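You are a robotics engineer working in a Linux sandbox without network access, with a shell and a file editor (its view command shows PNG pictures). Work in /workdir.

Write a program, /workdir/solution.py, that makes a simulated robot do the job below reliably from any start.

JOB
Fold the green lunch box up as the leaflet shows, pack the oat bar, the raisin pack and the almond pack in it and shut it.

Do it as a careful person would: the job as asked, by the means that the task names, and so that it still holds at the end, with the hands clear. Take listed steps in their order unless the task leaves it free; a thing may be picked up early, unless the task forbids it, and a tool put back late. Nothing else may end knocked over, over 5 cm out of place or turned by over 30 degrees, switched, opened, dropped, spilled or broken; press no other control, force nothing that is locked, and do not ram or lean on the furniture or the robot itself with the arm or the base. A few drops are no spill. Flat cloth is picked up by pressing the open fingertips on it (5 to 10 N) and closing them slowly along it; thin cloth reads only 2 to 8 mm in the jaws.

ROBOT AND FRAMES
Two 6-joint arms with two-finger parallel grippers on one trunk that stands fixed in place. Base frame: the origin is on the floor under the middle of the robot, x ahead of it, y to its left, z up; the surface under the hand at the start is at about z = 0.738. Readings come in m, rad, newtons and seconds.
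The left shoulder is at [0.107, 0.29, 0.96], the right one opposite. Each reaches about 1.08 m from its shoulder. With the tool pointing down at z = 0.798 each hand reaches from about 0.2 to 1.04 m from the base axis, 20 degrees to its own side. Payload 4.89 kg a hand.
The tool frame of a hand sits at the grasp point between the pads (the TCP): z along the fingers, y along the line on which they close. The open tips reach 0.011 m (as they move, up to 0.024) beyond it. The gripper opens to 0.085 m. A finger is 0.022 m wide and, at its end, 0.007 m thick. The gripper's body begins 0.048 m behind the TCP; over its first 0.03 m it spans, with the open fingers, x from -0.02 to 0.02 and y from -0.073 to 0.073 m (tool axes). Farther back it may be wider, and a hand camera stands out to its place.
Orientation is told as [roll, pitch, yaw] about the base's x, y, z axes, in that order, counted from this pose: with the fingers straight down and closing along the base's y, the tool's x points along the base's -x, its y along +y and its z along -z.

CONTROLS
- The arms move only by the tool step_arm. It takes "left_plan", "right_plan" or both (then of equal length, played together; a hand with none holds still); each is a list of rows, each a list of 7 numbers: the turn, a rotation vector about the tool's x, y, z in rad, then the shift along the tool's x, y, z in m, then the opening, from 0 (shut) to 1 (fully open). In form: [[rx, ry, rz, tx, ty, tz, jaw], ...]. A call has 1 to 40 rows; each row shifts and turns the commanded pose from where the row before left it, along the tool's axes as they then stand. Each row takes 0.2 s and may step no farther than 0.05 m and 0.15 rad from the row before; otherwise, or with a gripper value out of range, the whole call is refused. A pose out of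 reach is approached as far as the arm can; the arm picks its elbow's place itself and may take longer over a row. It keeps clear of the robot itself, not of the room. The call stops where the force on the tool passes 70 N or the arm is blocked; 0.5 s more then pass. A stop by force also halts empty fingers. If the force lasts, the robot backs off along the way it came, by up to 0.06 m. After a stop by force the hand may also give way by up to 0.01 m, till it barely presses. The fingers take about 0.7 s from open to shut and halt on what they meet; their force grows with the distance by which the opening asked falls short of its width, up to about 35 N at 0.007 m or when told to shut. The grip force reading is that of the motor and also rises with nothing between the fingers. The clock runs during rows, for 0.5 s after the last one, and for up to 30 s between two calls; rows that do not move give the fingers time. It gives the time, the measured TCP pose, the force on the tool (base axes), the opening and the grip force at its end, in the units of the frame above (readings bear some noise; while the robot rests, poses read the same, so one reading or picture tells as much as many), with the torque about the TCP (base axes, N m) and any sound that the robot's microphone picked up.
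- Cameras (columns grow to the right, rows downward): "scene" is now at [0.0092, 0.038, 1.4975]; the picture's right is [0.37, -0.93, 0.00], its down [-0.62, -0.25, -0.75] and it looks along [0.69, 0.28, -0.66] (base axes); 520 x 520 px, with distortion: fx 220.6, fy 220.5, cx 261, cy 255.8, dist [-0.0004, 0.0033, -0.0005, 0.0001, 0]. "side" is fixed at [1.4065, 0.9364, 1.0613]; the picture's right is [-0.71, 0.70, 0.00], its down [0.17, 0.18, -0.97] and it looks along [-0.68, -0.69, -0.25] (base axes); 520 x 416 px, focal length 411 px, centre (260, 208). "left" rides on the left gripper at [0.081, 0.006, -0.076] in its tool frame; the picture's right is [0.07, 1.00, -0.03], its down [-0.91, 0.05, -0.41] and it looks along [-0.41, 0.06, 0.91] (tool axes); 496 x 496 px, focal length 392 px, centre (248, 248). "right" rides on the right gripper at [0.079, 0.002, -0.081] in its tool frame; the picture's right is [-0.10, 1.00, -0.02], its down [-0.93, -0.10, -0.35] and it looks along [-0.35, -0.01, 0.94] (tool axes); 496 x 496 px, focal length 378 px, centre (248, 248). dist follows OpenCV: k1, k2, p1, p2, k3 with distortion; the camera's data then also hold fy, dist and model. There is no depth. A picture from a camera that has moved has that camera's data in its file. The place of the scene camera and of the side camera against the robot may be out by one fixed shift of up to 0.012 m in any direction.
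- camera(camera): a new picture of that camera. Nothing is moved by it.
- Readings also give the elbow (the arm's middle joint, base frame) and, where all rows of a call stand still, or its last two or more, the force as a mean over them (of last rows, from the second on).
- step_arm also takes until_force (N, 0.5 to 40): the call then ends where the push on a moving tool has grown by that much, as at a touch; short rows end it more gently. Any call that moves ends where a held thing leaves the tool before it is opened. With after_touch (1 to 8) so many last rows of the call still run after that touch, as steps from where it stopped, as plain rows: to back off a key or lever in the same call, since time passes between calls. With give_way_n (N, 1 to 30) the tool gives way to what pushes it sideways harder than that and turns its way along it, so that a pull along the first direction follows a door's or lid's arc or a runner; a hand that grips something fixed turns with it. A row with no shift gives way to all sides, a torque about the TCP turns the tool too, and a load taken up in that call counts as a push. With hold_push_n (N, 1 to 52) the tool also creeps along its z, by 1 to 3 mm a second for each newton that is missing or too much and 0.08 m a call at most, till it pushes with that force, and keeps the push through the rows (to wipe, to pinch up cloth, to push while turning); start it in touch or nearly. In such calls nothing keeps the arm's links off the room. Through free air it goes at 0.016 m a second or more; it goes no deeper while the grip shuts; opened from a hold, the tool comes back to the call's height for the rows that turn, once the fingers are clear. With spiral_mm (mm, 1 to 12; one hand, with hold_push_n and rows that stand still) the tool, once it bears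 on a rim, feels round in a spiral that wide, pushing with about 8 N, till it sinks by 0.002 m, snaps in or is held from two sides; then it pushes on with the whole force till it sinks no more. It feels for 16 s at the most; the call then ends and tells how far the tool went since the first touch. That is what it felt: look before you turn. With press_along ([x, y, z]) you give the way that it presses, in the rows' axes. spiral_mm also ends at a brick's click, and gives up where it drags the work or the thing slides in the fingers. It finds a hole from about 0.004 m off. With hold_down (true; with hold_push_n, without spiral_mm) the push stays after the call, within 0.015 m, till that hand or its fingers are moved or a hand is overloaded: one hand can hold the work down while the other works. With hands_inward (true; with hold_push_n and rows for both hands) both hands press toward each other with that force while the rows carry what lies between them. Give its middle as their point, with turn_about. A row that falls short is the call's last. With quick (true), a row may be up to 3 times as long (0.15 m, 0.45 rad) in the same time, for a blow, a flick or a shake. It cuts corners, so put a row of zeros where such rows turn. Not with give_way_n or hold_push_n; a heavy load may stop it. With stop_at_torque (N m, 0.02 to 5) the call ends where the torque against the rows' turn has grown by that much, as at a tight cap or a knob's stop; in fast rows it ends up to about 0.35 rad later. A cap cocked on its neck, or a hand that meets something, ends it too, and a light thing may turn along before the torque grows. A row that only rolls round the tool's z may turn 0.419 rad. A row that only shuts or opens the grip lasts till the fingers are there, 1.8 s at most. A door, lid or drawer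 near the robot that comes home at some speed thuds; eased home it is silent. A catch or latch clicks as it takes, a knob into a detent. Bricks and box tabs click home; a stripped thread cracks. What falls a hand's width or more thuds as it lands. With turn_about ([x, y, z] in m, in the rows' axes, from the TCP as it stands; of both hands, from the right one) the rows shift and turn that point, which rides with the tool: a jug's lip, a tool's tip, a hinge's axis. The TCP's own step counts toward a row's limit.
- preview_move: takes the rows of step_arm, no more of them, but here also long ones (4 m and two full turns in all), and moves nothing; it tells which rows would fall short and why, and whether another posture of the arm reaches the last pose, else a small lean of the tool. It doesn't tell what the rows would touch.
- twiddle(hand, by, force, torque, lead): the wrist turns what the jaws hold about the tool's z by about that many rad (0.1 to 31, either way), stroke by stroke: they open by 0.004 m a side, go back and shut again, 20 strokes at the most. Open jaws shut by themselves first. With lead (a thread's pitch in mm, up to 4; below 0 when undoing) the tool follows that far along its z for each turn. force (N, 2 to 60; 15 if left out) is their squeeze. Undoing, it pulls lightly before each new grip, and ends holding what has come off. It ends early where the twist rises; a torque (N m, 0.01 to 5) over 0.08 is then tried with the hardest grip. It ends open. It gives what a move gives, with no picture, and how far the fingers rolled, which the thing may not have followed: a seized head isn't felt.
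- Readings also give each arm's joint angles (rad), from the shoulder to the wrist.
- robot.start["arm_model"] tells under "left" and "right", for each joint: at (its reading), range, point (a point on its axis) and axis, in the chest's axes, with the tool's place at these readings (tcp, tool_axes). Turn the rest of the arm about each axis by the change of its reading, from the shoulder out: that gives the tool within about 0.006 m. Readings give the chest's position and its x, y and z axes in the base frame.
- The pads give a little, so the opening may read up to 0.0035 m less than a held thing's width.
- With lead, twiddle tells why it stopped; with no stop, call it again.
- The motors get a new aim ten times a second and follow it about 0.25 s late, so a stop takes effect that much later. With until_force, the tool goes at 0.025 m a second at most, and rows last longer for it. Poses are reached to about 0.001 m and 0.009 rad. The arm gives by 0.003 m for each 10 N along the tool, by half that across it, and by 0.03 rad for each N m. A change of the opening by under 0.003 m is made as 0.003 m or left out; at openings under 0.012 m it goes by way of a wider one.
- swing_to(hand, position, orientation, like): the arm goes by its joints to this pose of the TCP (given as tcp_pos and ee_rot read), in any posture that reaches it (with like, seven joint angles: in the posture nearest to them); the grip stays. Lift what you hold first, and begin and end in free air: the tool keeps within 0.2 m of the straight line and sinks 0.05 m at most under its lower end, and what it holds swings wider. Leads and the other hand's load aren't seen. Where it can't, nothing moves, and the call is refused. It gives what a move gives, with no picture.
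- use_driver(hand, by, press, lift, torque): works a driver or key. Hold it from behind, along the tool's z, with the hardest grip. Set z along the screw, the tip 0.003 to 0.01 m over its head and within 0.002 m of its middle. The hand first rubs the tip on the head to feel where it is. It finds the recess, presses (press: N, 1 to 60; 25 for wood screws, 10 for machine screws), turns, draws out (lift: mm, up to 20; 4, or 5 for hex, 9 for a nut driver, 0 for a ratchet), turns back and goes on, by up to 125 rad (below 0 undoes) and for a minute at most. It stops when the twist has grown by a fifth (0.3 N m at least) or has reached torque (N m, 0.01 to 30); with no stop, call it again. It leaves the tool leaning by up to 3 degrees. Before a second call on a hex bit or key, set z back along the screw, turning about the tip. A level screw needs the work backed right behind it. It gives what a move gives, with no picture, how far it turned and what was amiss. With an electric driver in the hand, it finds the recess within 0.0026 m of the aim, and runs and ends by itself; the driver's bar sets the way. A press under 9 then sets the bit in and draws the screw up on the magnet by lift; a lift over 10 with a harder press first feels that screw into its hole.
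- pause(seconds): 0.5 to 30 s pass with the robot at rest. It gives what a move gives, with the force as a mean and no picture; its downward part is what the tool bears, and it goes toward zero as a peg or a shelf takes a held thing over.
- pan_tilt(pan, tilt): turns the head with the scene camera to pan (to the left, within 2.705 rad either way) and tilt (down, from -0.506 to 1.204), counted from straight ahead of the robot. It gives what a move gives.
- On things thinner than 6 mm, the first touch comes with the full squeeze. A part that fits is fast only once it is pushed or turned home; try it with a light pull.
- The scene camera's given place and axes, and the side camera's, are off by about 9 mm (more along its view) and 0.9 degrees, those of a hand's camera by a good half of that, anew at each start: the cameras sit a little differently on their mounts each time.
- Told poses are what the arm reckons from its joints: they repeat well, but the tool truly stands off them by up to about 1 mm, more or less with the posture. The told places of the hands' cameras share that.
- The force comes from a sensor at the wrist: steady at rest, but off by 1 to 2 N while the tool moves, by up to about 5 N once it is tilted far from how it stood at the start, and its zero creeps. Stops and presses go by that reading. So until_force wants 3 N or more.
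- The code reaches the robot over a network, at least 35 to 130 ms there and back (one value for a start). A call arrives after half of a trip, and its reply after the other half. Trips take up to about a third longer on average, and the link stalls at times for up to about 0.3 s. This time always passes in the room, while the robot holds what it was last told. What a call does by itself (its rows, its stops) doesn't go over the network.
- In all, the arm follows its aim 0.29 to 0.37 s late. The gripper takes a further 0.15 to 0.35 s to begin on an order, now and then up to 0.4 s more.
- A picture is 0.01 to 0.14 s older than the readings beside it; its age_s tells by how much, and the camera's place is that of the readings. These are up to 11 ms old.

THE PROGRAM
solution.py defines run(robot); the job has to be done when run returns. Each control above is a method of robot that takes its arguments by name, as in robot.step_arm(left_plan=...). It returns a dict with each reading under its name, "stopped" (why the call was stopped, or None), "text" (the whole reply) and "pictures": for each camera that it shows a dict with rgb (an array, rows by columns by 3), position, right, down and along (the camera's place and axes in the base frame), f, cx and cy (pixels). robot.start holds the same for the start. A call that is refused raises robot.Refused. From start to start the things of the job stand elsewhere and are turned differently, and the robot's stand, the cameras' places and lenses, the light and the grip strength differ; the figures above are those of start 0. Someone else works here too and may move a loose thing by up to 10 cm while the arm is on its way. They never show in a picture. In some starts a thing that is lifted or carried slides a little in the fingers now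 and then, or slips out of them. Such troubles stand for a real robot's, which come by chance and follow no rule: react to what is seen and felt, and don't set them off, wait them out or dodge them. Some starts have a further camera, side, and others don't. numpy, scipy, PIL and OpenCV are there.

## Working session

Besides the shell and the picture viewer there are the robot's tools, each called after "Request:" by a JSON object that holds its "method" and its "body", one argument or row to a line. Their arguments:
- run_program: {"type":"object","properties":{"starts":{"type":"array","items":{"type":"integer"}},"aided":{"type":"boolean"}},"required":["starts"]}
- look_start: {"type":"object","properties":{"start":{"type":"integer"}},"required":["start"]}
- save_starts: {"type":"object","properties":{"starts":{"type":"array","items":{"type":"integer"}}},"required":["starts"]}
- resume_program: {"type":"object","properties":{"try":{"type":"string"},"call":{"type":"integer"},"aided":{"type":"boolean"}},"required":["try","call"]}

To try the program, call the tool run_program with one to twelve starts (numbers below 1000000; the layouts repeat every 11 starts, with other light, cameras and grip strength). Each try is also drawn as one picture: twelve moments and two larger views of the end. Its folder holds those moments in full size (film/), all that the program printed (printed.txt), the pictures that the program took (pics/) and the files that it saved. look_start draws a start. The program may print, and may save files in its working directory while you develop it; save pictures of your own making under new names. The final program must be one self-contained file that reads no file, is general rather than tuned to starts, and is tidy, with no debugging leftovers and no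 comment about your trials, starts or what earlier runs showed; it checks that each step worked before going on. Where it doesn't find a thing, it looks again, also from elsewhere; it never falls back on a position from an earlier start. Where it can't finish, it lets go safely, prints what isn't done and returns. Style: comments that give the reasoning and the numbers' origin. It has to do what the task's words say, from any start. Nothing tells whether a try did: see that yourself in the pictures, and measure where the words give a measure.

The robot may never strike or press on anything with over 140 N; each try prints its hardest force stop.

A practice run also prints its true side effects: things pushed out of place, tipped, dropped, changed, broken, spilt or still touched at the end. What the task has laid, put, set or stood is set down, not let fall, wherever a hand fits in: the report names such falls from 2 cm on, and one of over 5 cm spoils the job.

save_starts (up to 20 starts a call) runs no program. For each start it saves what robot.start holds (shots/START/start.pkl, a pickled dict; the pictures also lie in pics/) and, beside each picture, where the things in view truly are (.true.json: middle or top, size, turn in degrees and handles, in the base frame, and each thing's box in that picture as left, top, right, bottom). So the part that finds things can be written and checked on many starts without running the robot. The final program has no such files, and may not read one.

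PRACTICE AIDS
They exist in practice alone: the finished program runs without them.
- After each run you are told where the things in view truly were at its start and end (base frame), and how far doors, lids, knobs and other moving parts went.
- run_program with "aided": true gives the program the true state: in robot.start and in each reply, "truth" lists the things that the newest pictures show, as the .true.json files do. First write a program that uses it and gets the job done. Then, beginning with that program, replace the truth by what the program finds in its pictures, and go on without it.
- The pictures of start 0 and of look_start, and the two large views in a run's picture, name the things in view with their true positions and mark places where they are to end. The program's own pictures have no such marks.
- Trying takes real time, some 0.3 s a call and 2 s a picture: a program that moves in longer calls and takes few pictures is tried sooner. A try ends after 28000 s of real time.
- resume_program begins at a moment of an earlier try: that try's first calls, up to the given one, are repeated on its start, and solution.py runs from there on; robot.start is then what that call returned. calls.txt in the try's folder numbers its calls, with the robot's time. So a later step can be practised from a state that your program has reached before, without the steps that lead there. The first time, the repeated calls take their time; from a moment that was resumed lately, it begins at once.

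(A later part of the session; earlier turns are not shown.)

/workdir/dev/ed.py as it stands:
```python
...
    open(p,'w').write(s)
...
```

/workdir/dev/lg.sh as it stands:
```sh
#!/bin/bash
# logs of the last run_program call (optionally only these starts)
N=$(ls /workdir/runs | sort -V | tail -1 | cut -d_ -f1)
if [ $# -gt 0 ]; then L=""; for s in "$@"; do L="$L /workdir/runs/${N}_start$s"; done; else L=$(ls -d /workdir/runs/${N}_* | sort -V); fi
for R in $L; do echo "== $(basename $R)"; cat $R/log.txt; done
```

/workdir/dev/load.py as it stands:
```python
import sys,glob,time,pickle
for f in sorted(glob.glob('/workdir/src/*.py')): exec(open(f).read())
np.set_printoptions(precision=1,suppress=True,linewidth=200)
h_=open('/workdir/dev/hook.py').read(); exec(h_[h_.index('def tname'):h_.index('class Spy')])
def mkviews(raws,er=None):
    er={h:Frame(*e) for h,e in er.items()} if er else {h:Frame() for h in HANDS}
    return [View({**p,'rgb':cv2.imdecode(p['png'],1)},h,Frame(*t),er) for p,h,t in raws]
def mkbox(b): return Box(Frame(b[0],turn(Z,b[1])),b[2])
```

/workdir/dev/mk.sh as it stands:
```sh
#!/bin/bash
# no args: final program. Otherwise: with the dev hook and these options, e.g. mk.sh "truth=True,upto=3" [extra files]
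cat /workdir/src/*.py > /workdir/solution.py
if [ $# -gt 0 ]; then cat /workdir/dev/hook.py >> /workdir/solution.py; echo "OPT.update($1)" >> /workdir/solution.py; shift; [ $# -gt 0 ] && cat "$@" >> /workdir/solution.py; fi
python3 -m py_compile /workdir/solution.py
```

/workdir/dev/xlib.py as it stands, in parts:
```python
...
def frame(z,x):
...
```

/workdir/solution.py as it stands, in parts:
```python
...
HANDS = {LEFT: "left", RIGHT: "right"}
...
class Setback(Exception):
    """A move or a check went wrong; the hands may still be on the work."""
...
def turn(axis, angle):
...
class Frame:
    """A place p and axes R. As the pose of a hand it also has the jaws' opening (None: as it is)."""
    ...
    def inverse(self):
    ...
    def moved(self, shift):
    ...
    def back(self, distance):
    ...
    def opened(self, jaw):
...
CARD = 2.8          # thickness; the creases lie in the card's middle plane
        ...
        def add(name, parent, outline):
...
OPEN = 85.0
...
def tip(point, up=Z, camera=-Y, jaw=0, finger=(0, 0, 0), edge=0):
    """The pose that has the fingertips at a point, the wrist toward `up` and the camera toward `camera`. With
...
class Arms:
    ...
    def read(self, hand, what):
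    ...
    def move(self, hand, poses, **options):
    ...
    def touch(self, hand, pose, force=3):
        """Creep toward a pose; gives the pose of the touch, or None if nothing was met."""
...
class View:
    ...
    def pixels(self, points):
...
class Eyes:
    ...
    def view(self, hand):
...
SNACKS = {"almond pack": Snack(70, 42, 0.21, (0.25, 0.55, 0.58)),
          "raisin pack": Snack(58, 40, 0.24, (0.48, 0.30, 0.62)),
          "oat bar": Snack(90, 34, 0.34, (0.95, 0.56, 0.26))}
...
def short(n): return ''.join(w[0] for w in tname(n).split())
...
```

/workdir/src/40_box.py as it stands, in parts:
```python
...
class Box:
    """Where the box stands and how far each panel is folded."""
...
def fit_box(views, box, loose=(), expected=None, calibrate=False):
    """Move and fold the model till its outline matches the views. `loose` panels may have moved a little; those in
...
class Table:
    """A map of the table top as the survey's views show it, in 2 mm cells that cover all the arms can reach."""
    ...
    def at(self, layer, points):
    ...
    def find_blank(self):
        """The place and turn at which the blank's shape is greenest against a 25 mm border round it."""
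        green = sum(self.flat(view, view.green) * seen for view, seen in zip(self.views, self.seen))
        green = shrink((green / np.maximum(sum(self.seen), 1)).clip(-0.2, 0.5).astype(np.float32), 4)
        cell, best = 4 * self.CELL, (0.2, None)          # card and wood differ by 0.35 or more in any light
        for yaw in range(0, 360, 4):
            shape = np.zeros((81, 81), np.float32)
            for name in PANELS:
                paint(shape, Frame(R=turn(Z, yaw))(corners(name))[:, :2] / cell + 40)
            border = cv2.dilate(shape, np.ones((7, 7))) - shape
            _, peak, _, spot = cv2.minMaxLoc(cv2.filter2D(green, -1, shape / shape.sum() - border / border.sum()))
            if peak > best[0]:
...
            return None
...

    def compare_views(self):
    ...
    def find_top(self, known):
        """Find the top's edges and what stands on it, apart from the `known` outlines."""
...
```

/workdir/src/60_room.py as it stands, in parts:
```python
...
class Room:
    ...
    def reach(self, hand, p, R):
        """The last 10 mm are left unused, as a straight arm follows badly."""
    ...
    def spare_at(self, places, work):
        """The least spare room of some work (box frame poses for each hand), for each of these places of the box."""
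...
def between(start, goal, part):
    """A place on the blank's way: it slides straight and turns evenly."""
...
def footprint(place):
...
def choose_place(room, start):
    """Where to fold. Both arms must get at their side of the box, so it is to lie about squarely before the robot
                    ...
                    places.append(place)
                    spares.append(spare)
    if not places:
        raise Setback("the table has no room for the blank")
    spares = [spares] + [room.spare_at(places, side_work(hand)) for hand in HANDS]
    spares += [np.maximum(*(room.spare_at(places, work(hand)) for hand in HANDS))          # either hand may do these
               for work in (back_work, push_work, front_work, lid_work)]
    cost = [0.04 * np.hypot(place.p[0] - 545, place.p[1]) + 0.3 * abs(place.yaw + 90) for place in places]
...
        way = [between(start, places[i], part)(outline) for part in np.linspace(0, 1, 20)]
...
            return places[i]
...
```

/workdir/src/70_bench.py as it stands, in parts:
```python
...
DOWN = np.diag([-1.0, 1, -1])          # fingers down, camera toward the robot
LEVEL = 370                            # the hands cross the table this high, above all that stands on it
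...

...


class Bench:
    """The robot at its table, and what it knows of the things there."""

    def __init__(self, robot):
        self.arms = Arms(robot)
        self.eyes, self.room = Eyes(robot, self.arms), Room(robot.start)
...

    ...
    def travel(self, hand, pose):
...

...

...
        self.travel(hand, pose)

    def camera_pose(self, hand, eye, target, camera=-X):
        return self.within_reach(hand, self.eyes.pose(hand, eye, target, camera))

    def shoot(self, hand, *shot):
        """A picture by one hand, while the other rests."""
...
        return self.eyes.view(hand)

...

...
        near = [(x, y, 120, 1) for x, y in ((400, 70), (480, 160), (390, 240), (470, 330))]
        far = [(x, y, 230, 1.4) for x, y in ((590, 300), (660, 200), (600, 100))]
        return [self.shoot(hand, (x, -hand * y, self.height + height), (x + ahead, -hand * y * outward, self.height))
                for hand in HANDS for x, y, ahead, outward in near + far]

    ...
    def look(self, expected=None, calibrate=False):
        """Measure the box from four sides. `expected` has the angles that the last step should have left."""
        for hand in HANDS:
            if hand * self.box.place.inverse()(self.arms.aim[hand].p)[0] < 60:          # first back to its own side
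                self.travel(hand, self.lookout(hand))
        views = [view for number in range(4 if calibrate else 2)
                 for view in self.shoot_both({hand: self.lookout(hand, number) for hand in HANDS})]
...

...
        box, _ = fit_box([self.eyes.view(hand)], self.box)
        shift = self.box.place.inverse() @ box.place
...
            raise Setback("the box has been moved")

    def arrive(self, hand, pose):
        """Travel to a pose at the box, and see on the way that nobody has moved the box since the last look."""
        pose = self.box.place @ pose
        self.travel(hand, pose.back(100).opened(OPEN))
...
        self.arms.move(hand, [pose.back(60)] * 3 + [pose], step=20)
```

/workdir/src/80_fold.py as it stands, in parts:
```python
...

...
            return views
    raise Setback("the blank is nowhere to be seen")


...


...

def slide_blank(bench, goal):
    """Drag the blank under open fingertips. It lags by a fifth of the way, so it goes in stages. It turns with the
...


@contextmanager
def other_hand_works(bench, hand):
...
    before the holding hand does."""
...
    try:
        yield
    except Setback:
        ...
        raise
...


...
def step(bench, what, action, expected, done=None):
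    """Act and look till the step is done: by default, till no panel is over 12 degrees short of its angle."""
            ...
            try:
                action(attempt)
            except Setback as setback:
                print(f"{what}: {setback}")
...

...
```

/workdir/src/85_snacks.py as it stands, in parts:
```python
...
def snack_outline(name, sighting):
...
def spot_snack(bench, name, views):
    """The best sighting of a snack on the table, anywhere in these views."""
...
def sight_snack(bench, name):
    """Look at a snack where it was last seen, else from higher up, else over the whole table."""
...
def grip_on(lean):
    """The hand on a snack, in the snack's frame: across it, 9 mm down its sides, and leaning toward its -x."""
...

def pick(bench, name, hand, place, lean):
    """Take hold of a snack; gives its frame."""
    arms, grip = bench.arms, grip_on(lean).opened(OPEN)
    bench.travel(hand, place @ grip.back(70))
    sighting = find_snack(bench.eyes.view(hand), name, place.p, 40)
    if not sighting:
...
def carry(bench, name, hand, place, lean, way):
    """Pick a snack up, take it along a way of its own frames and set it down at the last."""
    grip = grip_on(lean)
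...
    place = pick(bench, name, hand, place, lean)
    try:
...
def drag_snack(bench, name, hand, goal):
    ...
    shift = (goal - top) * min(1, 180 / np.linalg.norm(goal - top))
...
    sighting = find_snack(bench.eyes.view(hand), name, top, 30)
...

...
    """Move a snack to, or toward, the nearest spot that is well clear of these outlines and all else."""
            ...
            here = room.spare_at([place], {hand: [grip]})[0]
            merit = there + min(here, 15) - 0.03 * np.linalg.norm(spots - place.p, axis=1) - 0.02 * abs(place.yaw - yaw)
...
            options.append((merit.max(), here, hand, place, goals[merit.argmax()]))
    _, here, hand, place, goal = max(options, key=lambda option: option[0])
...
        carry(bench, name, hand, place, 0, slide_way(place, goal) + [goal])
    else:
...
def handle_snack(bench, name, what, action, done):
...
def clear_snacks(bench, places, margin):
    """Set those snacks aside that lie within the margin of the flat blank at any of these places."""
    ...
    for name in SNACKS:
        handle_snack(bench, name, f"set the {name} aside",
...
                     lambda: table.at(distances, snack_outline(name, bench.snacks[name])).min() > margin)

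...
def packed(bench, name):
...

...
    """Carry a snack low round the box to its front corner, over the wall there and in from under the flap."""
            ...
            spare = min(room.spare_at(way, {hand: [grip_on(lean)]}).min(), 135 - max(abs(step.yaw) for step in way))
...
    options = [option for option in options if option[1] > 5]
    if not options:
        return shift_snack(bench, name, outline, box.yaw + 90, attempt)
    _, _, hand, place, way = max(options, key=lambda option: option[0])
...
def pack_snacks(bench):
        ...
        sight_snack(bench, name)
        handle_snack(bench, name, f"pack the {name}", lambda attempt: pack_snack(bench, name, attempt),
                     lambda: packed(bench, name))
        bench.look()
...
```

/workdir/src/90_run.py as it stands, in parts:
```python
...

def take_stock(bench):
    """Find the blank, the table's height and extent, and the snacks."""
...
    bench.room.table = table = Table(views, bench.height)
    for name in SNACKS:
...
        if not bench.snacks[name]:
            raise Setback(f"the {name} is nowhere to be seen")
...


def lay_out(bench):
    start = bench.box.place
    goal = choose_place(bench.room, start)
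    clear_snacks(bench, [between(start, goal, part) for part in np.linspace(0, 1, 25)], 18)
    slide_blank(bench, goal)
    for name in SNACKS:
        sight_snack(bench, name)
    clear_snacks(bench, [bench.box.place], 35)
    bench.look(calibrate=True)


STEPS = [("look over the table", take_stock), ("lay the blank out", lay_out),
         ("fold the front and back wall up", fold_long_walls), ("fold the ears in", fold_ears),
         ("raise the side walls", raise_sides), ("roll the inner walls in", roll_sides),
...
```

View /tmp/o.png

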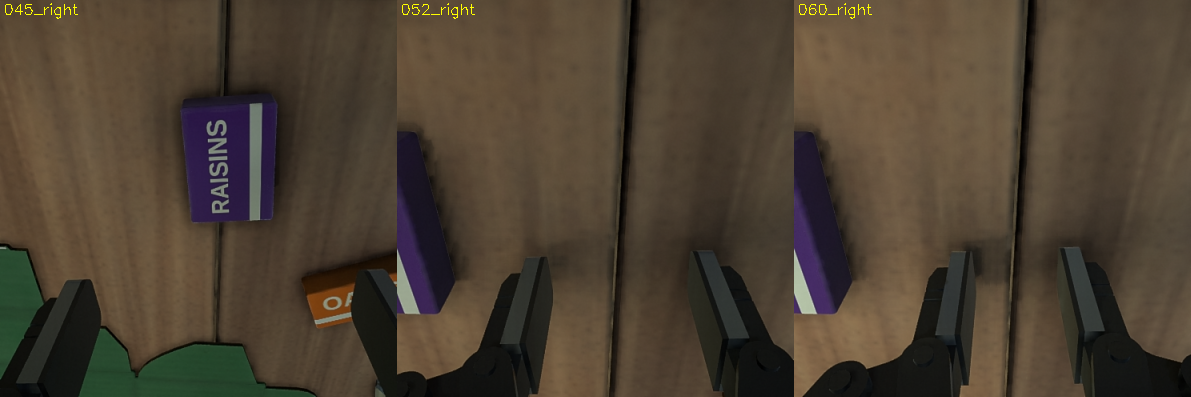

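```bash
cd /workdir && python3 - <<'EOF'
def sub(p, *pairs):
    s=open(p).read()
    for a,b in pairs:
        assert s.count(a)==1,(p,a,s.count(a))
        s=s.replace(a,b)
    open(p,'w').write(s)
open('/workdir/dev/ed.py','w').write('''def sub(p, *pairs):
    p='/workdir/'+p; s=open(p).read()
    for a,b in pairs:
        assert s.count(a)==1,(p,a,s.count(a))
        s=s.replace(a,b)
    open(p,'w').write(s)
def cut(p, a, b, new):
    p='/workdir/'+p; s=open(p).read(); i=s.index(a); j=s.index(b,i) if b else len(s)
    open(p,'w').write(s[:i]+new+s[j:])
''')
exec(open('/workdir/dev/ed.py').read())
cut('src/70_bench.py','    def rest(self, hand):','    def camera_pose','''    def make_way(self, hand, *points):
        """Send the other hand out, 350 mm to the side of the middle line and of where this one is or goes."""
        aside = 350 + crossing(hand, [self.arms.aim[hand].p, *points]).max()
        pose = Frame([420, hand * aside, self.height + LEVEL], DOWN, OPEN)
        if np.linalg.norm(self.arms.aim[-hand].p - pose.p) > 30:
            self.travel(-hand, pose)

    def travel_alone(self, hand, pose, *later):
        self.make_way(hand, pose.p, *later)
        self.travel(hand, pose)

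''')
sub('src/70_bench.py',('''class Bench:''','''def crossing(hand, points):
    """How far these points lie over on the other arm's side."""
    return np.maximum(hand * np.asarray(points)[..., 1], 0)


class Bench:'''),
('''        self.rest(-hand)
        self.travel(hand, self.camera_pose(hand, *shot))''','''        self.travel_alone(hand, self.camera_pose(hand, *shot))'''))
cut('src/70_bench.py','    def arrive(self, hand, pose):',None,'''    def check_place(self, hand):
        box, _ = fit_box([self.eyes.view(hand)], self.box)
        shift = self.box.place.inverse() @ box.place
        if np.linalg.norm(shift.p) > 10 or abs(shift.yaw) > 4:
            raise Setback("the box has been moved")

    def arrive(self, hand, pose):
        """Travel to a pose at the box, and see on the way that nobody has moved the box since the last look."""
        pose = self.box.place @ pose
        self.travel(hand, pose.back(100).opened(OPEN))
        self.check_place(hand)
        self.arms.move(hand, [pose.back(60)] * 3 + [pose], step=20)


''')
cut('src/80_fold.py','def slide_blank(bench, goal):','@contextmanager\ndef other_hand_works','''def spot_blank(bench, views):
    blank = Table(views, bench.height).find_blank()
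    if not blank:
        raise Setback("the blank is nowhere to be seen")
    nearest = sorted(views, key=lambda view: np.linalg.norm(view.pixels(blank.place([0, 60, 0])) - view.K[:2, 2]))
    bench.box, _ = fit_box(nearest[:3], blank)


def sight_blank(bench, hand, *guesses):
    """Look for the flat blank near these places, else over the whole table."""
    middle = guesses[-1]([0, 60, 0])
    views = [bench.shoot(hand, middle + [x, -hand * y, 480], middle) for x, y in ((-200, 120), (-120, -30))]
    bench.box, quality = max((fit_box(views, Box(guess)) for guess in guesses), key=lambda fit: fit[1])
    if quality < 0.85:
        spot_blank(bench, bench.survey())


def feel_height(bench):
    """Touch the blank, which tells the table's height if the blank was still under the fingers."""
    for _ in range(3):
        place = bench.box.place
        probe = tip(place(CARD * Z), camera=-X, jaw=OPEN)
        hand = max(HANDS, key=lambda hand: bench.room.reach(hand, probe.p, probe.R))
        bench.travel_alone(hand, probe.back(30))
        touched = bench.arms.touch(hand, probe.back(-30))
        if touched:
            place = place.moved((touched.p - probe.p) * Z)
            bench.height = place.p[2]
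        sight_blank(bench, hand, place)
        if touched and np.linalg.norm(bench.box.place.p - place.p) < 40:
            return
    raise Setback("the table's height can't be felt")


def slide_blank(bench, goal):
    """Drag the blank under open fingertips. It lags by a fifth of the way, so it goes in stages. It turns with the
    fingers only while it slides, by a degree in 8 mm at best: so they add small circles where the way is too short."""
    arms = bench.arms
    for attempt in range(12):
        place = bench.box.place
        rest = place.inverse() @ goal
        way, swing = np.linalg.norm(rest.p), abs(rest.yaw)
        if way + 4 * swing < 20 + 3 * attempt:
            return
        share = 1.15 / np.ceil((way + 4 * swing) / 190)
        stage = [between(place, goal, part) for part in np.linspace(0, share, 36)]
        phases = np.linspace(0, 360 * np.ceil(max(0, 8 * swing - way) * share / 63), 36)
        grip = tip(CARD * Z, camera=-stage[18].R[0], jaw=OPEN)
        hand = max(HANDS, key=lambda hand: min(bench.room.spare_at(stage, {hand: [grip]}).min(), 40)
                   - 0.05 * crossing(hand, stage[18].p))
        bench.travel_alone(hand, place @ grip.back(10), stage[-1].p)
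        grip = grip.back(-8)          # the arm gives 0.5 mm a newton, and the drag wants 12 N or more
        with suppress(Setback):
            arms.move(hand, [place @ grip], step=5)
            arms.move(hand, [(step @ grip).moved(10 * (turn(Z, phase) @ X - X)) for step, phase in zip(stage, phases)])
        sight_blank(bench, hand, place, stage[29])
    raise Setback("the blank doesn't slide to its place")


''')
sub('src/80_fold.py',('''    """However the work ends, this hand leaves the box before the holding hand does."""
    try:
        yield''','''    """This hand first sees that the box is held where it should be. However its work ends, it leaves the box
    before the holding hand does."""
    bench.check_place(hand)
    try:
        yield'''))
cut('src/90_run.py','def take_stock(bench):','STEPS =','''def take_stock(bench):
    """Find the blank, the table's height and extent, and the snacks."""
    views = bench.survey()
    spot_blank(bench, views)
    feel_height(bench)
    bench.room.table = table = Table(views, bench.height)
    for name in SNACKS:
        bench.snacks[name] = spot_snack(bench, name, views) or spot_snack(bench, name, bench.survey(420))
        if not bench.snacks[name]:
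            raise Setback(f"the {name} is nowhere to be seen")
    table.find_top(footprint(table.find_blank().place) + [snack_outline(*snack) for snack in bench.snacks.items()])


def lay_out(bench):
    start = bench.box.place
    goal = choose_place(bench.room, start)
    clear_snacks(bench, [between(start, goal, part) for part in np.linspace(0, 1, 25)], 18)
    slide_blank(bench, goal)
    for name in SNACKS:
        sight_snack(bench, name)
    clear_snacks(bench, [bench.box.place], 35)
    bench.look(calibrate=True)


''')
sub('src/90_run.py',('''    for hand in HANDS:
        bench.rest(hand)''','''    for hand in HANDS:
        with suppress(Setback, robot.Refused):
            bench.make_way(hand)'''))
sub('src/70_bench.py',('''    def survey(self):
        """Views of the whole table from 540 mm up, some 120 mm apart, so that the wood looks alike in neighbours."""''','''    def survey(self, height=540):
        """Views of the whole table from above, some 120 mm apart, so that the wood looks alike in neighbours."""'''),
('self.height + 540), (x + ahead','self.height + height), (x + ahead'))
# the fit moves into Table.find_blank
sub('src/40_box.py',('''                best = peak, Box(self.plane @ Frame([*(cell * np.add(spot, 0.4)), 0], turn(Z, yaw)))
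        return best[1]
''','''                best = peak, self.plane @ Frame([*(cell * np.add(spot, 0.4)), 0], turn(Z, yaw))
        if not best[1]:
            return None
        nearest = sorted(self.views, key=lambda view: np.linalg.norm(view.pixels(best[1]([0, 60, 0])) - view.K[:2, 2]))
        return fit_box(nearest[:3], Box(best[1]))[0]
'''))
cut('src/80_fold.py','def spot_blank(bench, views):','def sight_blank','''def spot_blank(bench):
    """Survey the table for the blank, if need be from two heights; gives the views."""
    for height in (540, 620):
        views = bench.survey(height)
        bench.box = Table(views, bench.height).find_blank()
        if bench.box:
            return views
    raise Setback("the blank is nowhere to be seen")


''')
sub('src/80_fold.py',('spot_blank(bench, bench.survey())','spot_blank(bench)'))
sub('src/90_run.py',('''    views = bench.survey()
    spot_blank(bench, views)
''','''    views = spot_blank(bench)
'''))
sub('src/60_room.py',('''    for i in np.argsort(cost - np.min(spares, 0).clip(None, 35)):
        way = [between(start, places[i], part)(outline) for part in np.linspace(0, 1, 20)]
        if table.at(table.to_obstacle, way).min() >= leeway:
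            return places[i]
    raise Setback("the blank can't be slid to a free place")''','''    spares = np.min(spares, 0)
    for i in np.argsort(cost - spares.clip(None, 35) - 2 * spares.clip(None, 10)):
        way = [between(start, places[i], part)(outline) for part in np.linspace(0, 1, 20)]
        if spares[i] > -25 and table.at(table.to_obstacle, way).min() >= leeway:          # the map errs by 25 on the safe side
            return places[i]
    raise Setback("the arms have no room round the blank anywhere")'''))
sub('src/85_snacks.py',
('''def pick(bench, name, hand, place, lean):
    """Take hold of a snack; gives its frame."""
    arms, grip = bench.arms, grip_on(lean).opened(OPEN)
    bench.rest(-hand)
    bench.travel''','''def pick(bench, name, hand, place, lean):
    """Take hold of a snack; gives its frame."""
    arms, grip = bench.arms, grip_on(lean).opened(OPEN)
    bench.travel'''),
('''    grip = grip_on(lean)
    place = pick(''','''    grip = grip_on(lean)
    bench.make_way(hand, *(step.p for step in way))
    place = pick('''),
('''    bench.rest(-hand)
    bench.travel(hand, pose.back(60).moved(40 * Z).opened(OPEN))''','''    bench.travel_alone(hand, pose.back(60).moved(40 * Z).opened(OPEN), top + shift)'''),
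('''            merit = there + min(here, 15) - 0.03 * np.linalg.norm(spots - place.p, axis=1) - 0.02 * abs(place.yaw - yaw)
''','''            merit = there + min(here, 15) - 0.03 * np.linalg.norm(spots - place.p, axis=1) - 0.02 * abs(place.yaw - yaw)
            merit -= 0.08 * np.maximum(crossing(hand, spots), crossing(hand, place.p))
'''),
('def shift_snack(bench, name, outlines, yaw):','def shift_snack(bench, name, outlines, yaw, attempt):'),
('''    if here > 0:
        carry''','''    if here > 0 and attempt % 3 < 2:          # two grips in vain: the fingers may have no room beside it
        carry'''),
('                action()\n','                action(attempt)\n'),
('''        handle_snack(bench, name, f"set the {name} aside", lambda: shift_snack(bench, name, outlines, places[-1].yaw + 90),
''','''        handle_snack(bench, name, f"set the {name} aside",
                     lambda attempt: shift_snack(bench, name, outlines, places[-1].yaw + 90, attempt),
'''),
('def pack_snack(bench, name):','def pack_snack(bench, name, attempt):'),
('''            options.append((min(spare, 20) + 10 * (hand == side) - 0.05 * abs(place.yaw - way[-1].yaw), spare, hand, place, way))''',
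'''            cost = 0.05 * abs(place.yaw - way[-1].yaw) + 0.08 * crossing(hand, [place.p, box.p]).max()
            options.append((min(spare, 20) - cost, spare, hand, place, way))'''),
('shift_snack(bench, name, outline, box.yaw + 90)','shift_snack(bench, name, outline, box.yaw + 90, attempt)'),
('''lambda: pack_snack(bench, name), lambda: packed(bench, name))''','''lambda attempt: pack_snack(bench, name, attempt),
                     lambda: packed(bench, name))'''))
EOF
grep -n "rest(" src/*.py; dev/mk.sh "truth=False" && python3 -m pyflakes solution.py 2>/dev/null | head
```

```text
(no output)
```

```bash
cd /workdir && python3 - <<'EOF'
exec(open('/workdir/dev/ed.py').read())
sub('src/70_bench.py',('for number in range(4 if calibrate else 2)','for number in ((3, 2, 1, 0) if calibrate else (1, 0))'))
EOF
dev/mk.sh "truth=False" && python3 dev/test_plan.py runs/039_start3
```

```text
start3 [ 440. -255.] -50 2s side[148, 52] back[-19, 6] push[39, 74] front[122, 30] lid[113, 104]
```

Request:
{"method": "run_program", "body": {
  "starts": [0,2,3,8],
  "aided": true
}}

```text
start 0: the program ran to its end; ended at 1595 s after 588 calls; force stops 0; side effects: none; picture: runs/041_start0/film.png
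truly, at the start (base frame, m): green lunch box middle [0.788, 0.311, 0.739], turned -148.0 degrees; oat bar middle [1.1, 0.37, 0.746], turned -80.0 degrees; green lunch box inside top [0.79, 0.307, 0.741], turned -148.0 degrees; raisin pack middle [0.569, 0.049, 0.745], turned 63.0 degrees; almond pack middle [0.989, 0.563, 0.745], turned -96.0 degrees; green lunch box right front ear middle [0.652, 0.32, 0.739], turned to 0.0 degrees (shut 90.0, open 0.0); green lunch box right inner wall middle [0.636, 0.216, 0.739], turned to -0.0 degrees (shut 90.0, open 0.0); green lunch box right wall top middle [0.662, 0.232, 0.739], turned to -0.0 degrees (shut 90.0, open 0.0); green lunch box front wall middle [0.745, 0.38, 0.739], turned to -0.0 degrees (shut 90.0, open 0.0); green lunch box right outer wall middle [0.688, 0.248, 0.739], turned to 0.0 degrees (shut 90.0, open 0.0); green lunch box right back ear middle [0.737, 0.184, 0.739], turned to -0.0 degrees (shut 90.0, open 0.0); green lunch box right lid wing middle [0.79, 0.12, 0.739], turned to 0.0 degrees (shut 90.0, open 0.0); green lunch box left front ear middle [0.84, 0.438, 0.739], turned to 0.0 degrees (shut 90.0, open 0.0)
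truly, at the end (base frame, m): green lunch box middle [0.541, -0.045, 0.739], turned -93.0 degrees; oat bar middle [0.544, -0.051, 0.764], turned -63.0 degrees; green lunch box inside top [0.545, -0.045, 0.741], turned -93.0 degrees; raisin pack middle [0.542, -0.076, 0.748], turned -3.0 degrees; almond pack middle [0.546, -0.012, 0.748], turned 177.0 degrees; green lunch box right wall top middle [0.536, -0.132, 0.794], turned to 86.1 degrees (shut 90.0, open 0.0); green lunch box right front ear middle [0.506, -0.131, 0.766], turned to 89.5 degrees (shut 90.0, open 0.0); green lunch box right outer wall middle [0.536, -0.136, 0.767], turned to 89.5 degrees (shut 90.0, open 0.0); green lunch box right lid wing middle [0.537, -0.122, 0.772], turned to 95.0 degrees (shut 90.0, open 0.0); green lunch box right inner wall middle [0.537, -0.129, 0.768], turned to 93.1 degrees (shut 90.0, open 0.0); green lunch box right back ear middle [0.566, -0.134, 0.765], turned to 89.5 degrees (shut 90.0, open 0.0)
truly, parts that move: green lunch box right front ear turns from 90 (shut) to 0 (open) degrees: 0 at the start, -20 to 152.7 on the way, 89.5 at the end; green lunch box right inner wall turns from 90 (shut) to 0 (open) degrees: -0 at the start, -0 to 108.6 on the way, 93.1 at the end; green lunch box right wall top turns from 90 (shut) to 0 (open) degrees: -0 at the start, -0 to 87.4 on the way, 86.1 at the end; green lunch box front wall turns from 90 (shut) to 0 (open) degrees: -0 at the start, -0 to 143.4 on the way, 89.1 at the end; green lunch box right outer wall turns from 90 (shut) to 0 (open) degrees: 0 at the start, 0 to 90.4 on the way, 89.5 at the end; green lunch box right back ear turns from 90 (shut) to 0 (open) degrees: -0 at the start, -24.6 to 140.1 on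 the way, 89.5 at the end; green lunch box right lid wing turns from 90 (shut) to 0 (open) degrees: 0 at the start, 0 to 172 on the way, 95 at the end; green lunch box left front ear turns from 90 (shut) to 0 (open) degrees: 0 at the start, -20 to 150 on the way, 89.5 at the end

start 2: the program ran to its end; ended at 674 s after 294 calls; force stops 0; side effects: none; picture: runs/041_start2/film.png
truly, at the start (base frame, m): green lunch box middle [0.748, -0.289, 0.735], turned 14.0 degrees; oat bar middle [0.508, -0.226, 0.741], turned 10.0 degrees; green lunch box inside top [0.747, -0.285, 0.736], turned 14.0 degrees; raisin pack middle [1.031, -0.336, 0.741], turned -141.0 degrees; almond pack middle [0.48, -0.329, 0.74], turned -47.0 degrees; green lunch box tuck flap middle [0.692, -0.058, 0.734], turned to 0.0 degrees (shut 90.0, open 0.0); green lunch box left lid wing middle [0.613, -0.155, 0.734], turned to 0.0 degrees (shut 90.0, open 0.0); green lunch box lid middle [0.71, -0.132, 0.734], turned to 0.0 degrees (shut 90.0, open 0.0); green lunch box right lid wing middle [0.806, -0.108, 0.734], turned to 0.0 degrees (shut 90.0, open 0.0); green lunch box back wall middle [0.728, -0.21, 0.734], turned to -0.0 degrees (shut 90.0, open 0.0); green lunch box left back ear middle [0.621, -0.237, 0.734], turned to 0.0 degrees (shut 90.0, open 0.0); green lunch box right back ear middle [0.837, -0.185, 0.734], turned to -0.0 degrees (shut 90.0, open 0.0); green lunch box left outer wall middle [0.633, -0.317, 0.735], turned to 0.0 degrees (shut 90.0, open 0.0); leaflet middle [0.969, 0.084, 0.866], turned -9.0 degrees; green lunch box left wall top middle [0.603, -0.324, 0.735], turned to -0.0 degrees (shut 90.0, open 0.0); green lunch box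 left inner wall middle [0.573, -0.332, 0.735], turned to -0.0 degrees (shut 90.0, open 0.0)
truly, at the end (base frame, m): green lunch box middle [0.515, -0.202, 0.734], turned -65.0 degrees; oat bar middle [0.34, 0.058, 0.741], turned 20.0 degrees; green lunch box inside top [0.518, -0.201, 0.736], turned -65.0 degrees; raisin pack middle [1.031, -0.336, 0.741], turned -141.0 degrees; almond pack middle [0.356, -0.344, 0.74], turned 20.0 degrees; green lunch box tuck flap middle [0.564, -0.18, 0.916], turned to 26.3 degrees (shut 90.0, open 0.0); green lunch box right lid wing middle [0.612, -0.267, 0.843], turned to 0.1 degrees (shut 90.0, open 0.0); green lunch box right front ear middle [0.49, -0.336, 0.745], turned to 0.1 degrees (shut 90.0, open 0.0); green lunch box lid middle [0.57, -0.177, 0.842], turned to 0.6 degrees (shut 90.0, open 0.0); green lunch box front wall middle [0.443, -0.235, 0.745], turned to 23.3 degrees (shut 90.0, open 0.0); green lunch box right wall top middle [0.577, -0.338, 0.735], turned to -0.0 degrees (shut 90.0, open 0.0); green lunch box right inner wall middle [0.59, -0.366, 0.735], turned to -0.0 degrees (shut 90.0, open 0.0); green lunch box right outer wall middle [0.564, -0.31, 0.735], turned to 0.0 degrees (shut 90.0, open 0.0); green lunch box right back ear middle [0.616, -0.277, 0.76], turned to -12.8 degrees (shut 90.0, open 0.0); green lunch box left lid wing middle [0.529, -0.087, 0.843], turned to 0.3 degrees (shut 90.0, open 0.0); green lunch box back wall middle [0.566, -0.179, 0.762], turned to 86.0 degrees (shut 90.0, open 0.0)
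truly, parts that move: green lunch box tuck flap turns from 90 (shut) to 0 (open) degrees: 0 at the start, 0 to 34.8 on the way, 26.3 at the end; green lunch box left lid wing turns from 90 (shut) to 0 (open) degrees: 0 at the start, 0 to 0.3 on the way, 0.3 at the end; green lunch box lid turns from 90 (shut) to 0 (open) degrees: 0 at the start, 0 to 14.6 on the way, 0.6 at the end; green lunch box right lid wing turns from 90 (shut) to 0 (open) degrees: 0 at the start, 0 to 0.1 on the way, 0.1 at the end; green lunch box back wall turns from 90 (shut) to 0 (open) degrees: -0 at the start, -0 to 147.2 on the way, 86 at the end; green lunch box left back ear turns from 90 (shut) to 0 (open) degrees: 0 at the start, -26.6 to 0.2 on the way, -12.8 at the end; green lunch box right back ear turns from 90 (shut) to 0 (open) degrees: -0 at the start, -26.6 to 0.1 on the way, -12.8 at the end; green lunch box left outer wall turns from 90 (shut) to 0 (open) degrees: 0 at the start, 0 to 0.1 on the way, 0 at the end

start 3: the program ran to its end; ended at 414 s after 189 calls; force stops 0; side effects: none; picture: runs/041_start3/film.png
truly, at the start (base frame, m): green lunch box middle [0.76, -0.322, 0.737], turned -3.0 degrees; oat bar middle [0.578, -0.046, 0.744], turned 111.0 degrees; green lunch box inside top [0.761, -0.318, 0.739], turned -3.0 degrees; raisin pack middle [0.494, -0.141, 0.744], turned -176.0 degrees; almond pack middle [1.115, -0.377, 0.744], turned 0.0 degrees; green lunch box left front ear middle [0.646, -0.397, 0.737], turned to 0.0 degrees (shut 90.0, open 0.0); green lunch box left lid wing middle [0.669, -0.155, 0.737], turned to 0.0 degrees (shut 90.0, open 0.0); green lunch box left inner wall middle [0.581, -0.313, 0.737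], turned to -0.0 degrees (shut 90.0, open 0.0); green lunch box left wall top middle [0.611, -0.315, 0.737], turned to -0.0 degrees (shut 90.0, open 0.0); green lunch box front wall middle [0.757, -0.403, 0.737], turned to -0.0 degrees (shut 90.0, open 0.0); green lunch box left outer wall middle [0.642, -0.316, 0.737], turned to 0.0 degrees (shut 90.0, open 0.0); green lunch box tuck flap middle [0.772, -0.084, 0.737], turned to 0.0 degrees (shut 90.0, open 0.0); green lunch box left back ear middle [0.653, -0.236, 0.737], turned to 0.0 degrees (shut 90.0, open 0.0); green lunch box lid middle [0.768, -0.16, 0.737], turned to 0.0 degrees (shut 90.0, open 0.0); leaflet middle [0.868, 0.122, 0.868], turned 13.0 degrees; green lunch box right front ear middle [0.868, -0.407, 0.737], turned to 0.0 degrees (shut 90.0, open 0.0)
truly, at the end (base frame, m): green lunch box middle [0.434, -0.247, 0.737], turned -48.0 degrees; oat bar middle [0.541, 0.049, 0.744], turned 40.0 degrees; green lunch box inside top [0.437, -0.245, 0.739], turned -48.0 degrees; raisin pack middle [0.401, 0.012, 0.744], turned -140.0 degrees; almond pack middle [1.115, -0.377, 0.744], turned 0.0 degrees; green lunch box right front ear middle [0.449, -0.384, 0.737], turned to 0.0 degrees (shut 90.0, open 0.0); green lunch box right wall top middle [0.534, -0.359, 0.737], turned to -0.0 degrees (shut 90.0, open 0.0); green lunch box right outer wall middle [0.514, -0.336, 0.737], turned to 0.0 degrees (shut 90.0, open 0.0); green lunch box right inner wall middle [0.554, -0.381, 0.737], turned to -0.0 degrees (shut 90.0, open 0.0); green lunch box front wall middle [0.374, -0.302, 0.737], turned to 0.1 degrees (shut 90.0, open 0.0); green lunch box right back ear middle [0.568, -0.277, 0.737],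 turned to 0.0 degrees (shut 90.0, open 0.0)
truly, parts that move: green lunch box left front ear turns from 90 (shut) to 0 (open) degrees: 0 at the start, 0 to 0 on the way, 0 at the end; green lunch box left lid wing turns from 90 (shut) to 0 (open) degrees: 0 at the start, 0 to 0.3 on the way, 0.3 at the end; green lunch box left inner wall turns from 90 (shut) to 0 (open) degrees: -0 at the start, -0 to -0 on the way, -0 at the end; green lunch box left wall top turns from 90 (shut) to 0 (open) degrees: -0 at the start, -0 to -0 on the way, -0 at the end; green lunch box front wall turns from 90 (shut) to 0 (open) degrees: -0 at the start, -0 to 0.1 on the way, 0.1 at the end; green lunch box left outer wall turns from 90 (shut) to 0 (open) degrees: 0 at the start, 0 to 0.1 on the way, 0.1 at the end; green lunch box tuck flap turns from 90 (shut) to 0 (open) degrees: 0 at the start, 0 to 26.5 on the way, 26.5 at the end; green lunch box left back ear turns from 90 (shut) to 0 (open) degrees: 0 at the start, 0 to 0.2 on the way, 0.2 at the end

start 8: the program ran to its end; ended at 80 s after 41 calls; force stops 0; side effects: none; picture: runs/041_start8/film.png
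truly, at the start (base frame, m): green lunch box middle [0.769, 0.359, 0.732], turned -143.0 degrees; oat bar middle [0.643, 0.081, 0.738], turned 9.0 degrees; green lunch box inside top [0.771, 0.356, 0.734], turned -143.0 degrees; raisin pack middle [1.047, 0.438, 0.738], turned -19.0 degrees; almond pack middle [0.865, 0.653, 0.738], turned -110.0 degrees; bagged loaf middle [0.736, -0.21, 0.894], turned -115.0 degrees; green lunch box front wall middle [0.72, 0.425, 0.732], turned to -0.0 degrees (shut 90.0, open 0.0); green lunch box right front ear middle [0.632, 0.358, 0.732], turned to 0.0 degrees (shut 90.0, open 0.0); green lunch box left front ear middle [0.81, 0.49, 0.732], turned to 0.0 degrees (shut 90.0, open 0.0); green lunch box right inner wall middle [0.624, 0.252, 0.732], turned to -0.0 degrees (shut 90.0, open 0.0); green lunch box right outer wall middle [0.673, 0.289, 0.732], turned to 0.0 degrees (shut 90.0, open 0.0); green lunch box right wall top middle [0.649, 0.27, 0.732], turned to -0.0 degrees (shut 90.0, open 0.0); green lunch box right lid wing middle [0.785, 0.17, 0.732], turned to 0.0 degrees (shut 90.0, open 0.0); green lunch box right back ear middle [0.727, 0.229, 0.732], turned to -0.0 degrees (shut 90.0, open 0.0); green lunch box left outer wall middle [0.864, 0.43, 0.732], turned to 0.0 degrees (shut 90.0, open 0.0)
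truly, at the end (base frame, m): green lunch box middle [0.769, 0.359, 0.732], turned -143.0 degrees; oat bar middle [0.643, 0.081, 0.738], turned 9.0 degrees; green lunch box inside top [0.771, 0.356, 0.734], turned -143.0 degrees; raisin pack middle [1.047, 0.438, 0.738], turned -19.0 degrees; almond pack middle [0.865, 0.653, 0.738], turned -110.0 degrees; bagged loaf middle [0.736, -0.21, 0.894], turned -115.0 degrees; green lunch box right front ear middle [0.632, 0.358, 0.732], turned to 0.0 degrees (shut 90.0, open 0.0); green lunch box right inner wall middle [0.624, 0.252, 0.732], turned to -0.0 degrees (shut 90.0, open 0.0); green lunch box right wall top middle [0.649, 0.27, 0.732], turned to -0.0 degrees (shut 90.0, open 0.0)
truly, parts that move: green lunch box front wall turns from 90 (shut) to 0 (open) degrees: -0 at the start, -0 to -0 on the way, -0 at the end; green lunch box right front ear turns from 90 (shut) to 0 (open) degrees: 0 at the start, 0 to 0 on the way, 0 at the end; green lunch box left front ear turns from 90 (shut) to 0 (open) degrees: 0 at the start, 0 to 0 on the way, 0 at the end; green lunch box right inner wall turns from 90 (shut) to 0 (open) degrees: -0 at the start, -0 to -0 on the way, -0 at the end; green lunch box right outer wall turns from 90 (shut) to 0 (open) degrees: 0 at the start, 0 to 0 on the way, 0 at the end; green lunch box right wall top turns from 90 (shut) to 0 (open) degrees: -0 at the start, -0 to -0 on the way, -0 at the end; green lunch box right lid wing turns from 90 (shut) to 0 (open) degrees: 0 at the start, 0 to 0 on the way, 0 at the end; green lunch box right back ear turns from 90 (shut) to 0 (open) degrees: -0 at the start, -0 to -0 on the way, 0 at the end
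```

```bash
cd /workdir; dev/lg.sh | cut -c1-200
```

```text
== 041_start0
place [545. -45. 737.] -90 [[138, 71], [0, 34], [27, 59], [291, 237], [142, 189]] [0.738, 0.741]
49 pick right jaw 34.1 w 38.0 F 14 [0.056, 0.038, 0.015]
55 rai box 382,457,16 yaw 147 s0.97 q0.97 err 1,-4 tilt 0
93 alm box -625,433,16 yaw -5 s0.95 q0.96 err -3,4 tilt 0
96 rai box 222,171,16 yaw 91 s0.96 q0.97 err 2,-4 tilt 0
99 oat box -434,550,16 yaw 11 s1.05 q0.96 err -1,5 tilt 0
111 fit8 q0.98 mv -5,-2,-0 err -0,0,-0 
131 fit4 q0.98 mv -0,-0,0 err 0,0,-0 tf=4/5
151 fit4 q0.98 mv -0,-0,-0 err 0,0,-0 tf=24/25
172 fit4 q0.98 mv 0,-0,-0 err -1,1,-0 bw=69/70 l=6/4
192 fit4 q0.97 mv 0,-1,-0 err -0,1,0 bw=85/88 lbe=0/-11 rbe=0/-11
212 fit4 q0.97 mv 1,-1,-1 err 0,1,-0 fw=23/24 lbe=0/-11 rbe=0/-11
232 fit4 q0.96 mv -0,-0,-1 err 0,0,0 fw=85/86 lfe=0/-9 lbe=0/-11 rfe=0/-9 rbe=0/-11
251 fit4 q0.97 mv 1,2,-0 err -0,1,-0 bw=67/69 lfe=90/90 lbe=88/88 rfe=0/-9 rbe=0/-11
270 fit4 q0.97 mv -1,3,0 err 0,1,-0 rfe=92/90 rbe=87/88
291 fit4 q0.97 mv -0,-0,0 err 0,1,0 lwt=5/2 liw=16/19
310 fit4 q0.97 mv 0,0,0 err 0,1,0 low=33/34
331 fit4 q0.97 mv 0,0,0 err 1,1,0 rwt=7/8 riw=17/14
350 fit4 q0.96 mv -0,-1,0 err 0,1,0 row=35/35
   >> 364 ['heard: click, click']
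372 fit4 q0.96 mv -1,1,0 err -1,1,0 bw=87/88 row=90/90 rwt=87/87 riw=81/92
   >> 383 ['heard: click, click']
391 fit4 q0.95 mv 0,1,-0 err -0,1,0 low=91/90 lwt=89/82 liw=86/97 rfe=97/90
408 fit4 q0.96 mv 1,0,-0 err -0,1,-0 llw=96/95 rfe=100/90
425 fit4 q0.95 mv -0,0,0 err -1,1,0 rfe=99/90 rlw=97/95
442 fit4 q0.95 mv -0,-1,0 err 0,1,0 tf=67/66 rfe=100/90
457 fit4 q0.95 mv 0,-1,0 err 0,1,0 l=-9/-8 tf=51/52 rfe=99/90
472 fit4 q0.95 mv -0,1,-0 err 0,1,-0 l=-15/-11 rfe=101/90
475 alm box -630,414,16 yaw -3 s0.96 q0.96 err -0,0 tilt 0
482 alm box -573,330,16 yaw -3 s0.97 q0.95 err 1,1 tilt 0
490 pick left jaw 36.4 w 40.4 F 14 [0.068, 0.041, 0.015]
498 alm box -32,2,19 yaw -90 s0.95 q0.92 err 0,-0 tilt 0
505 fit4 q0.94 mv -0,0,-0 err 0,2,-0 rfe=99/90
508 rai box 218,177,16 yaw 92 s0.98 q0.96 err 1,-0 tilt 0
516 pick right jaw 35.6 w 38.0 F 9 [0.056, 0.038, 0.015]
523 rai box 32,1,19 yaw 90 s0.97 q0.94 err 1,-0 tilt 0
530 fit4 q0.90 mv -0,-0,-0 err 0,1,-0 rfe=98/90
533 oat box -444,536,16 yaw 13 s1.06 q0.96 err 1,0 tilt 0
540 oat box -440,361,16 yaw 21 s1.05 q0.96 err 1,-0 tilt 0
549 pick left jaw 32.7 w 34.8 F 8 [0.094, 0.036, 0.016]
557 oat box 7,3,35 yaw 30 s1.05 q0.94 err 1,-0 tilt 0
564 fit4 q0.83 mv -0,0,-0 err 0,2,-0 lfe=98/90 rfe=97/90
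586 fit4 q0.92 mv 1,-1,0 err -0,1,-0 l=91/91 tf=90/89 rfe=98/90
end 588 calls 1595.1 s; real 1564 cpu 128
== 041_start2
place [ 530.  -195.   732.9] -70 [[115, 82], [-55, 65], [-40, 43], [194, 113], [84, 198]] [0.733, 0.736]
46 pick right jaw 36.1 w 38.8 F 6 [0.065, 0.039, 0.015]
51 alm box -394,38,16 yaw 6 s0.90 q0.95 err 4,1 tilt 0
60 pick right jaw 27.5 w 31.2 F 11 [0.085, 0.032, 0.016]
66 oat box -326,429,16 yaw 6 s0.97 q0.94 err -6,-5 tilt 0
101 alm box 60,-212,16 yaw 85 s0.91 q0.95 err 4,1 tilt 0
103 rai box 340,403,16 yaw -77 s0.99 q0.93 err 5,0 tilt 0
106 oat box -310,-67,16 yaw 85 s0.97 q0.95 err -6,-5 tilt 0
118 fit8 q0.98 mv -0,-4,0 err -1,0,1 
138 fit4 q0.98 mv -1,1,0 err -1,1,-0 tf=5/6
158 fit4 q0.98 mv -1,0,0 err -0,0,-0 tf=25/27
179 fit4 q0.97 mv 0,-0,-0 err -1,0,-0 bw=71/72 l=3/1
199 fit4 q0.96 mv 0,-1,-1 err -1,0,-0 bw=84/88 lbe=0/-13 rbe=0/-13
   >> 211 ['left hand out of reach, approached as far as the arm can: row 5 (row 5: the arm would meet the other arm; shor']
!! lift the front wall: the arm stopped: out of reach
220 fit4 q0.97 mv 0,-2,0 err 0,0,-0 fw=22/23 lbe=0/-13 rbe=0/-13
   >> 228 ['left hand out of reach, approached as far as the arm can: row 7 (row 7: the arm would meet the other arm; shor']
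!! set the front wall upright: the arm stopped: out of reach
238 fit4 q0.97 mv -0,-1,-0 err -1,0,-0 fw=22/23 lbe=0/-13 rbe=0/-13
   >> 246 ['left hand out of reach, approached as far as the arm can: row 7 (row 7: the arm would meet the other arm; shor']
!! set the front wall upright: the arm stopped: out of reach
256 fit4 q0.97 mv -0,-2,-0 err -1,1,-0 fw=22/23 lbe=0/-13 rbe=0/-13
   >> 264 ['left hand out of reach, approached as far as the arm can: row 7 (row 7: the arm would meet the other arm; shor']
!! set the front wall upright: the arm stopped: out of reach
274 fit4 q0.97 mv -0,-2,-0 err -1,-0,-0 fw=22/23 lbe=0/-13 rbe=0/-13
   >> 282 ['left hand out of reach, approached as far as the arm can: row 7 (row 7: the arm would meet the other arm; shor']
!! set the front wall upright: the arm stopped: out of reach
292 fit4 q0.96 mv 0,-1,-0 err -0,0,-0 fw=22/23 lbe=0/-13 rbe=0/-13
!! Giving up, as could not set the front wall upright. Not done: fold the front and back wall up, fold the ears in, raise the side walls, roll the inner walls in, fold the lid's wings and flap, pack t
end 294 calls 674.5 s; real 594 cpu 53
== 041_start3
33 fit3 q0.98 mv 2,-2,1 err 4,-9,0 
39 fit2 q0.98 mv 0,0,0 err 3,-8,0 
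39 fit3 q0.98 mv 3,-2,1 err 3,-9,0 
place [ 440.  -255.   735.4] -50 [[148, 52], [-18, 6], [39, 74], [122, 30], [113, 104]] [0.735, 0.739]
46 pick right jaw 40.8 w 42.4 F 10 [0.062, 0.043, 0.017]
52 rai box -373,317,16 yaw -138 s1.12 q0.96 err 6,-7 tilt 0
62 pick left jaw 28.2 w 31.2 F 16 [0.086, 0.032, 0.016]
68 oat box -234,363,16 yaw 43 s1.00 q0.96 err 7,-5 tilt 0
76 fit2 q0.98 mv -104,17,-15 err 6,-7,-0 
76 fit2 q0.98 mv 0,-2,0 err 6,-7,-0 
83 fit2 q0.89 mv -111,-11,-16 err 8,-6,0 
83 fit2 q0.98 mv -3,-4,-0 err 7,-6,0 
91 fit2 q0.81 mv -108,-40,-15 err 10,-4,-0 
91 fit2 q0.98 mv -3,-7,1 err 8,-4,-0 
93 alm box 549,426,16 yaw 49 s0.94 q0.95 err 6,-7 tilt 0
96 rai box -217,152,16 yaw -92 s1.13 q0.97 err 6,-7 tilt 0
98 oat box -152,284,16 yaw 88 s1.00 q0.96 err 7,-5 tilt 0
111 fit8 q0.98 mv -9,4,0 err -0,-0,-0 
131 fit4 q0.98 mv -1,1,0 err 0,0,-0 tf=15/16
151 fit4 q0.98 mv -1,1,0 err 1,0,0 tf=25/26
   >> 154 ["left hand out of reach, approached as far as the arm can: row 7 (row 7: the arm would meet the robot's body; s"]
!! bend the back wall up: the arm stopped: out of reach
160 fit4 q0.98 mv 0,-0,0 err 1,0,0 bw=1/-0 l=-1/0
   >> 163 ["left hand out of reach, approached as far as the arm can: row 7 (row 7: the arm would meet the robot's body; s"]
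!! bend the back wall up: the arm stopped: out of reach
169 fit4 q0.98 mv 0,-0,-0 err 1,0,0 bw=0/-0 l=-0/0
   >> 172 ["left hand out of reach, approached as far as the arm can: row 8 (row 8: the arm would meet the robot's body; s"]
!! bend the back wall up: the arm stopped: out of reach
178 fit4 q0.98 mv -0,-0,-0 err 1,0,0 bw=0/-0 l=-1/0
   >> 181 ["left hand out of reach, approached as far as the arm can: row 8 (row 8: the arm would meet the robot's body; s"]
!! bend the back wall up: the arm stopped: out of reach
187 fit4 q0.98 mv 0,0,0 err 1,0,0 bw=1/-0 l=-2/0
!! Giving up, as could not bend the back wall up. Not done: fold the front and back wall up, fold the ears in, raise the side walls, roll the inner walls in, fold the lid's wings and flap, pack the sn
end 189 calls 413.9 s; real 328 cpu 40
== 041_start8
33 fit3 q0.98 mv 2,-3,1 err 9,-8,-0 
40 fit2 q0.98 mv -2,0,0 err 6,-8,-0 
40 fit3 q0.98 mv 1,-3,1 err 7,-8,-0 
!! Giving up, as the arms have no room round the blank anywhere. Not done: lay the blank out, fold the front and back wall up, fold the ears in, raise the side walls, roll the inner walls in, fold the
end 41 calls 80.4 s; real 58 cpu 12
```

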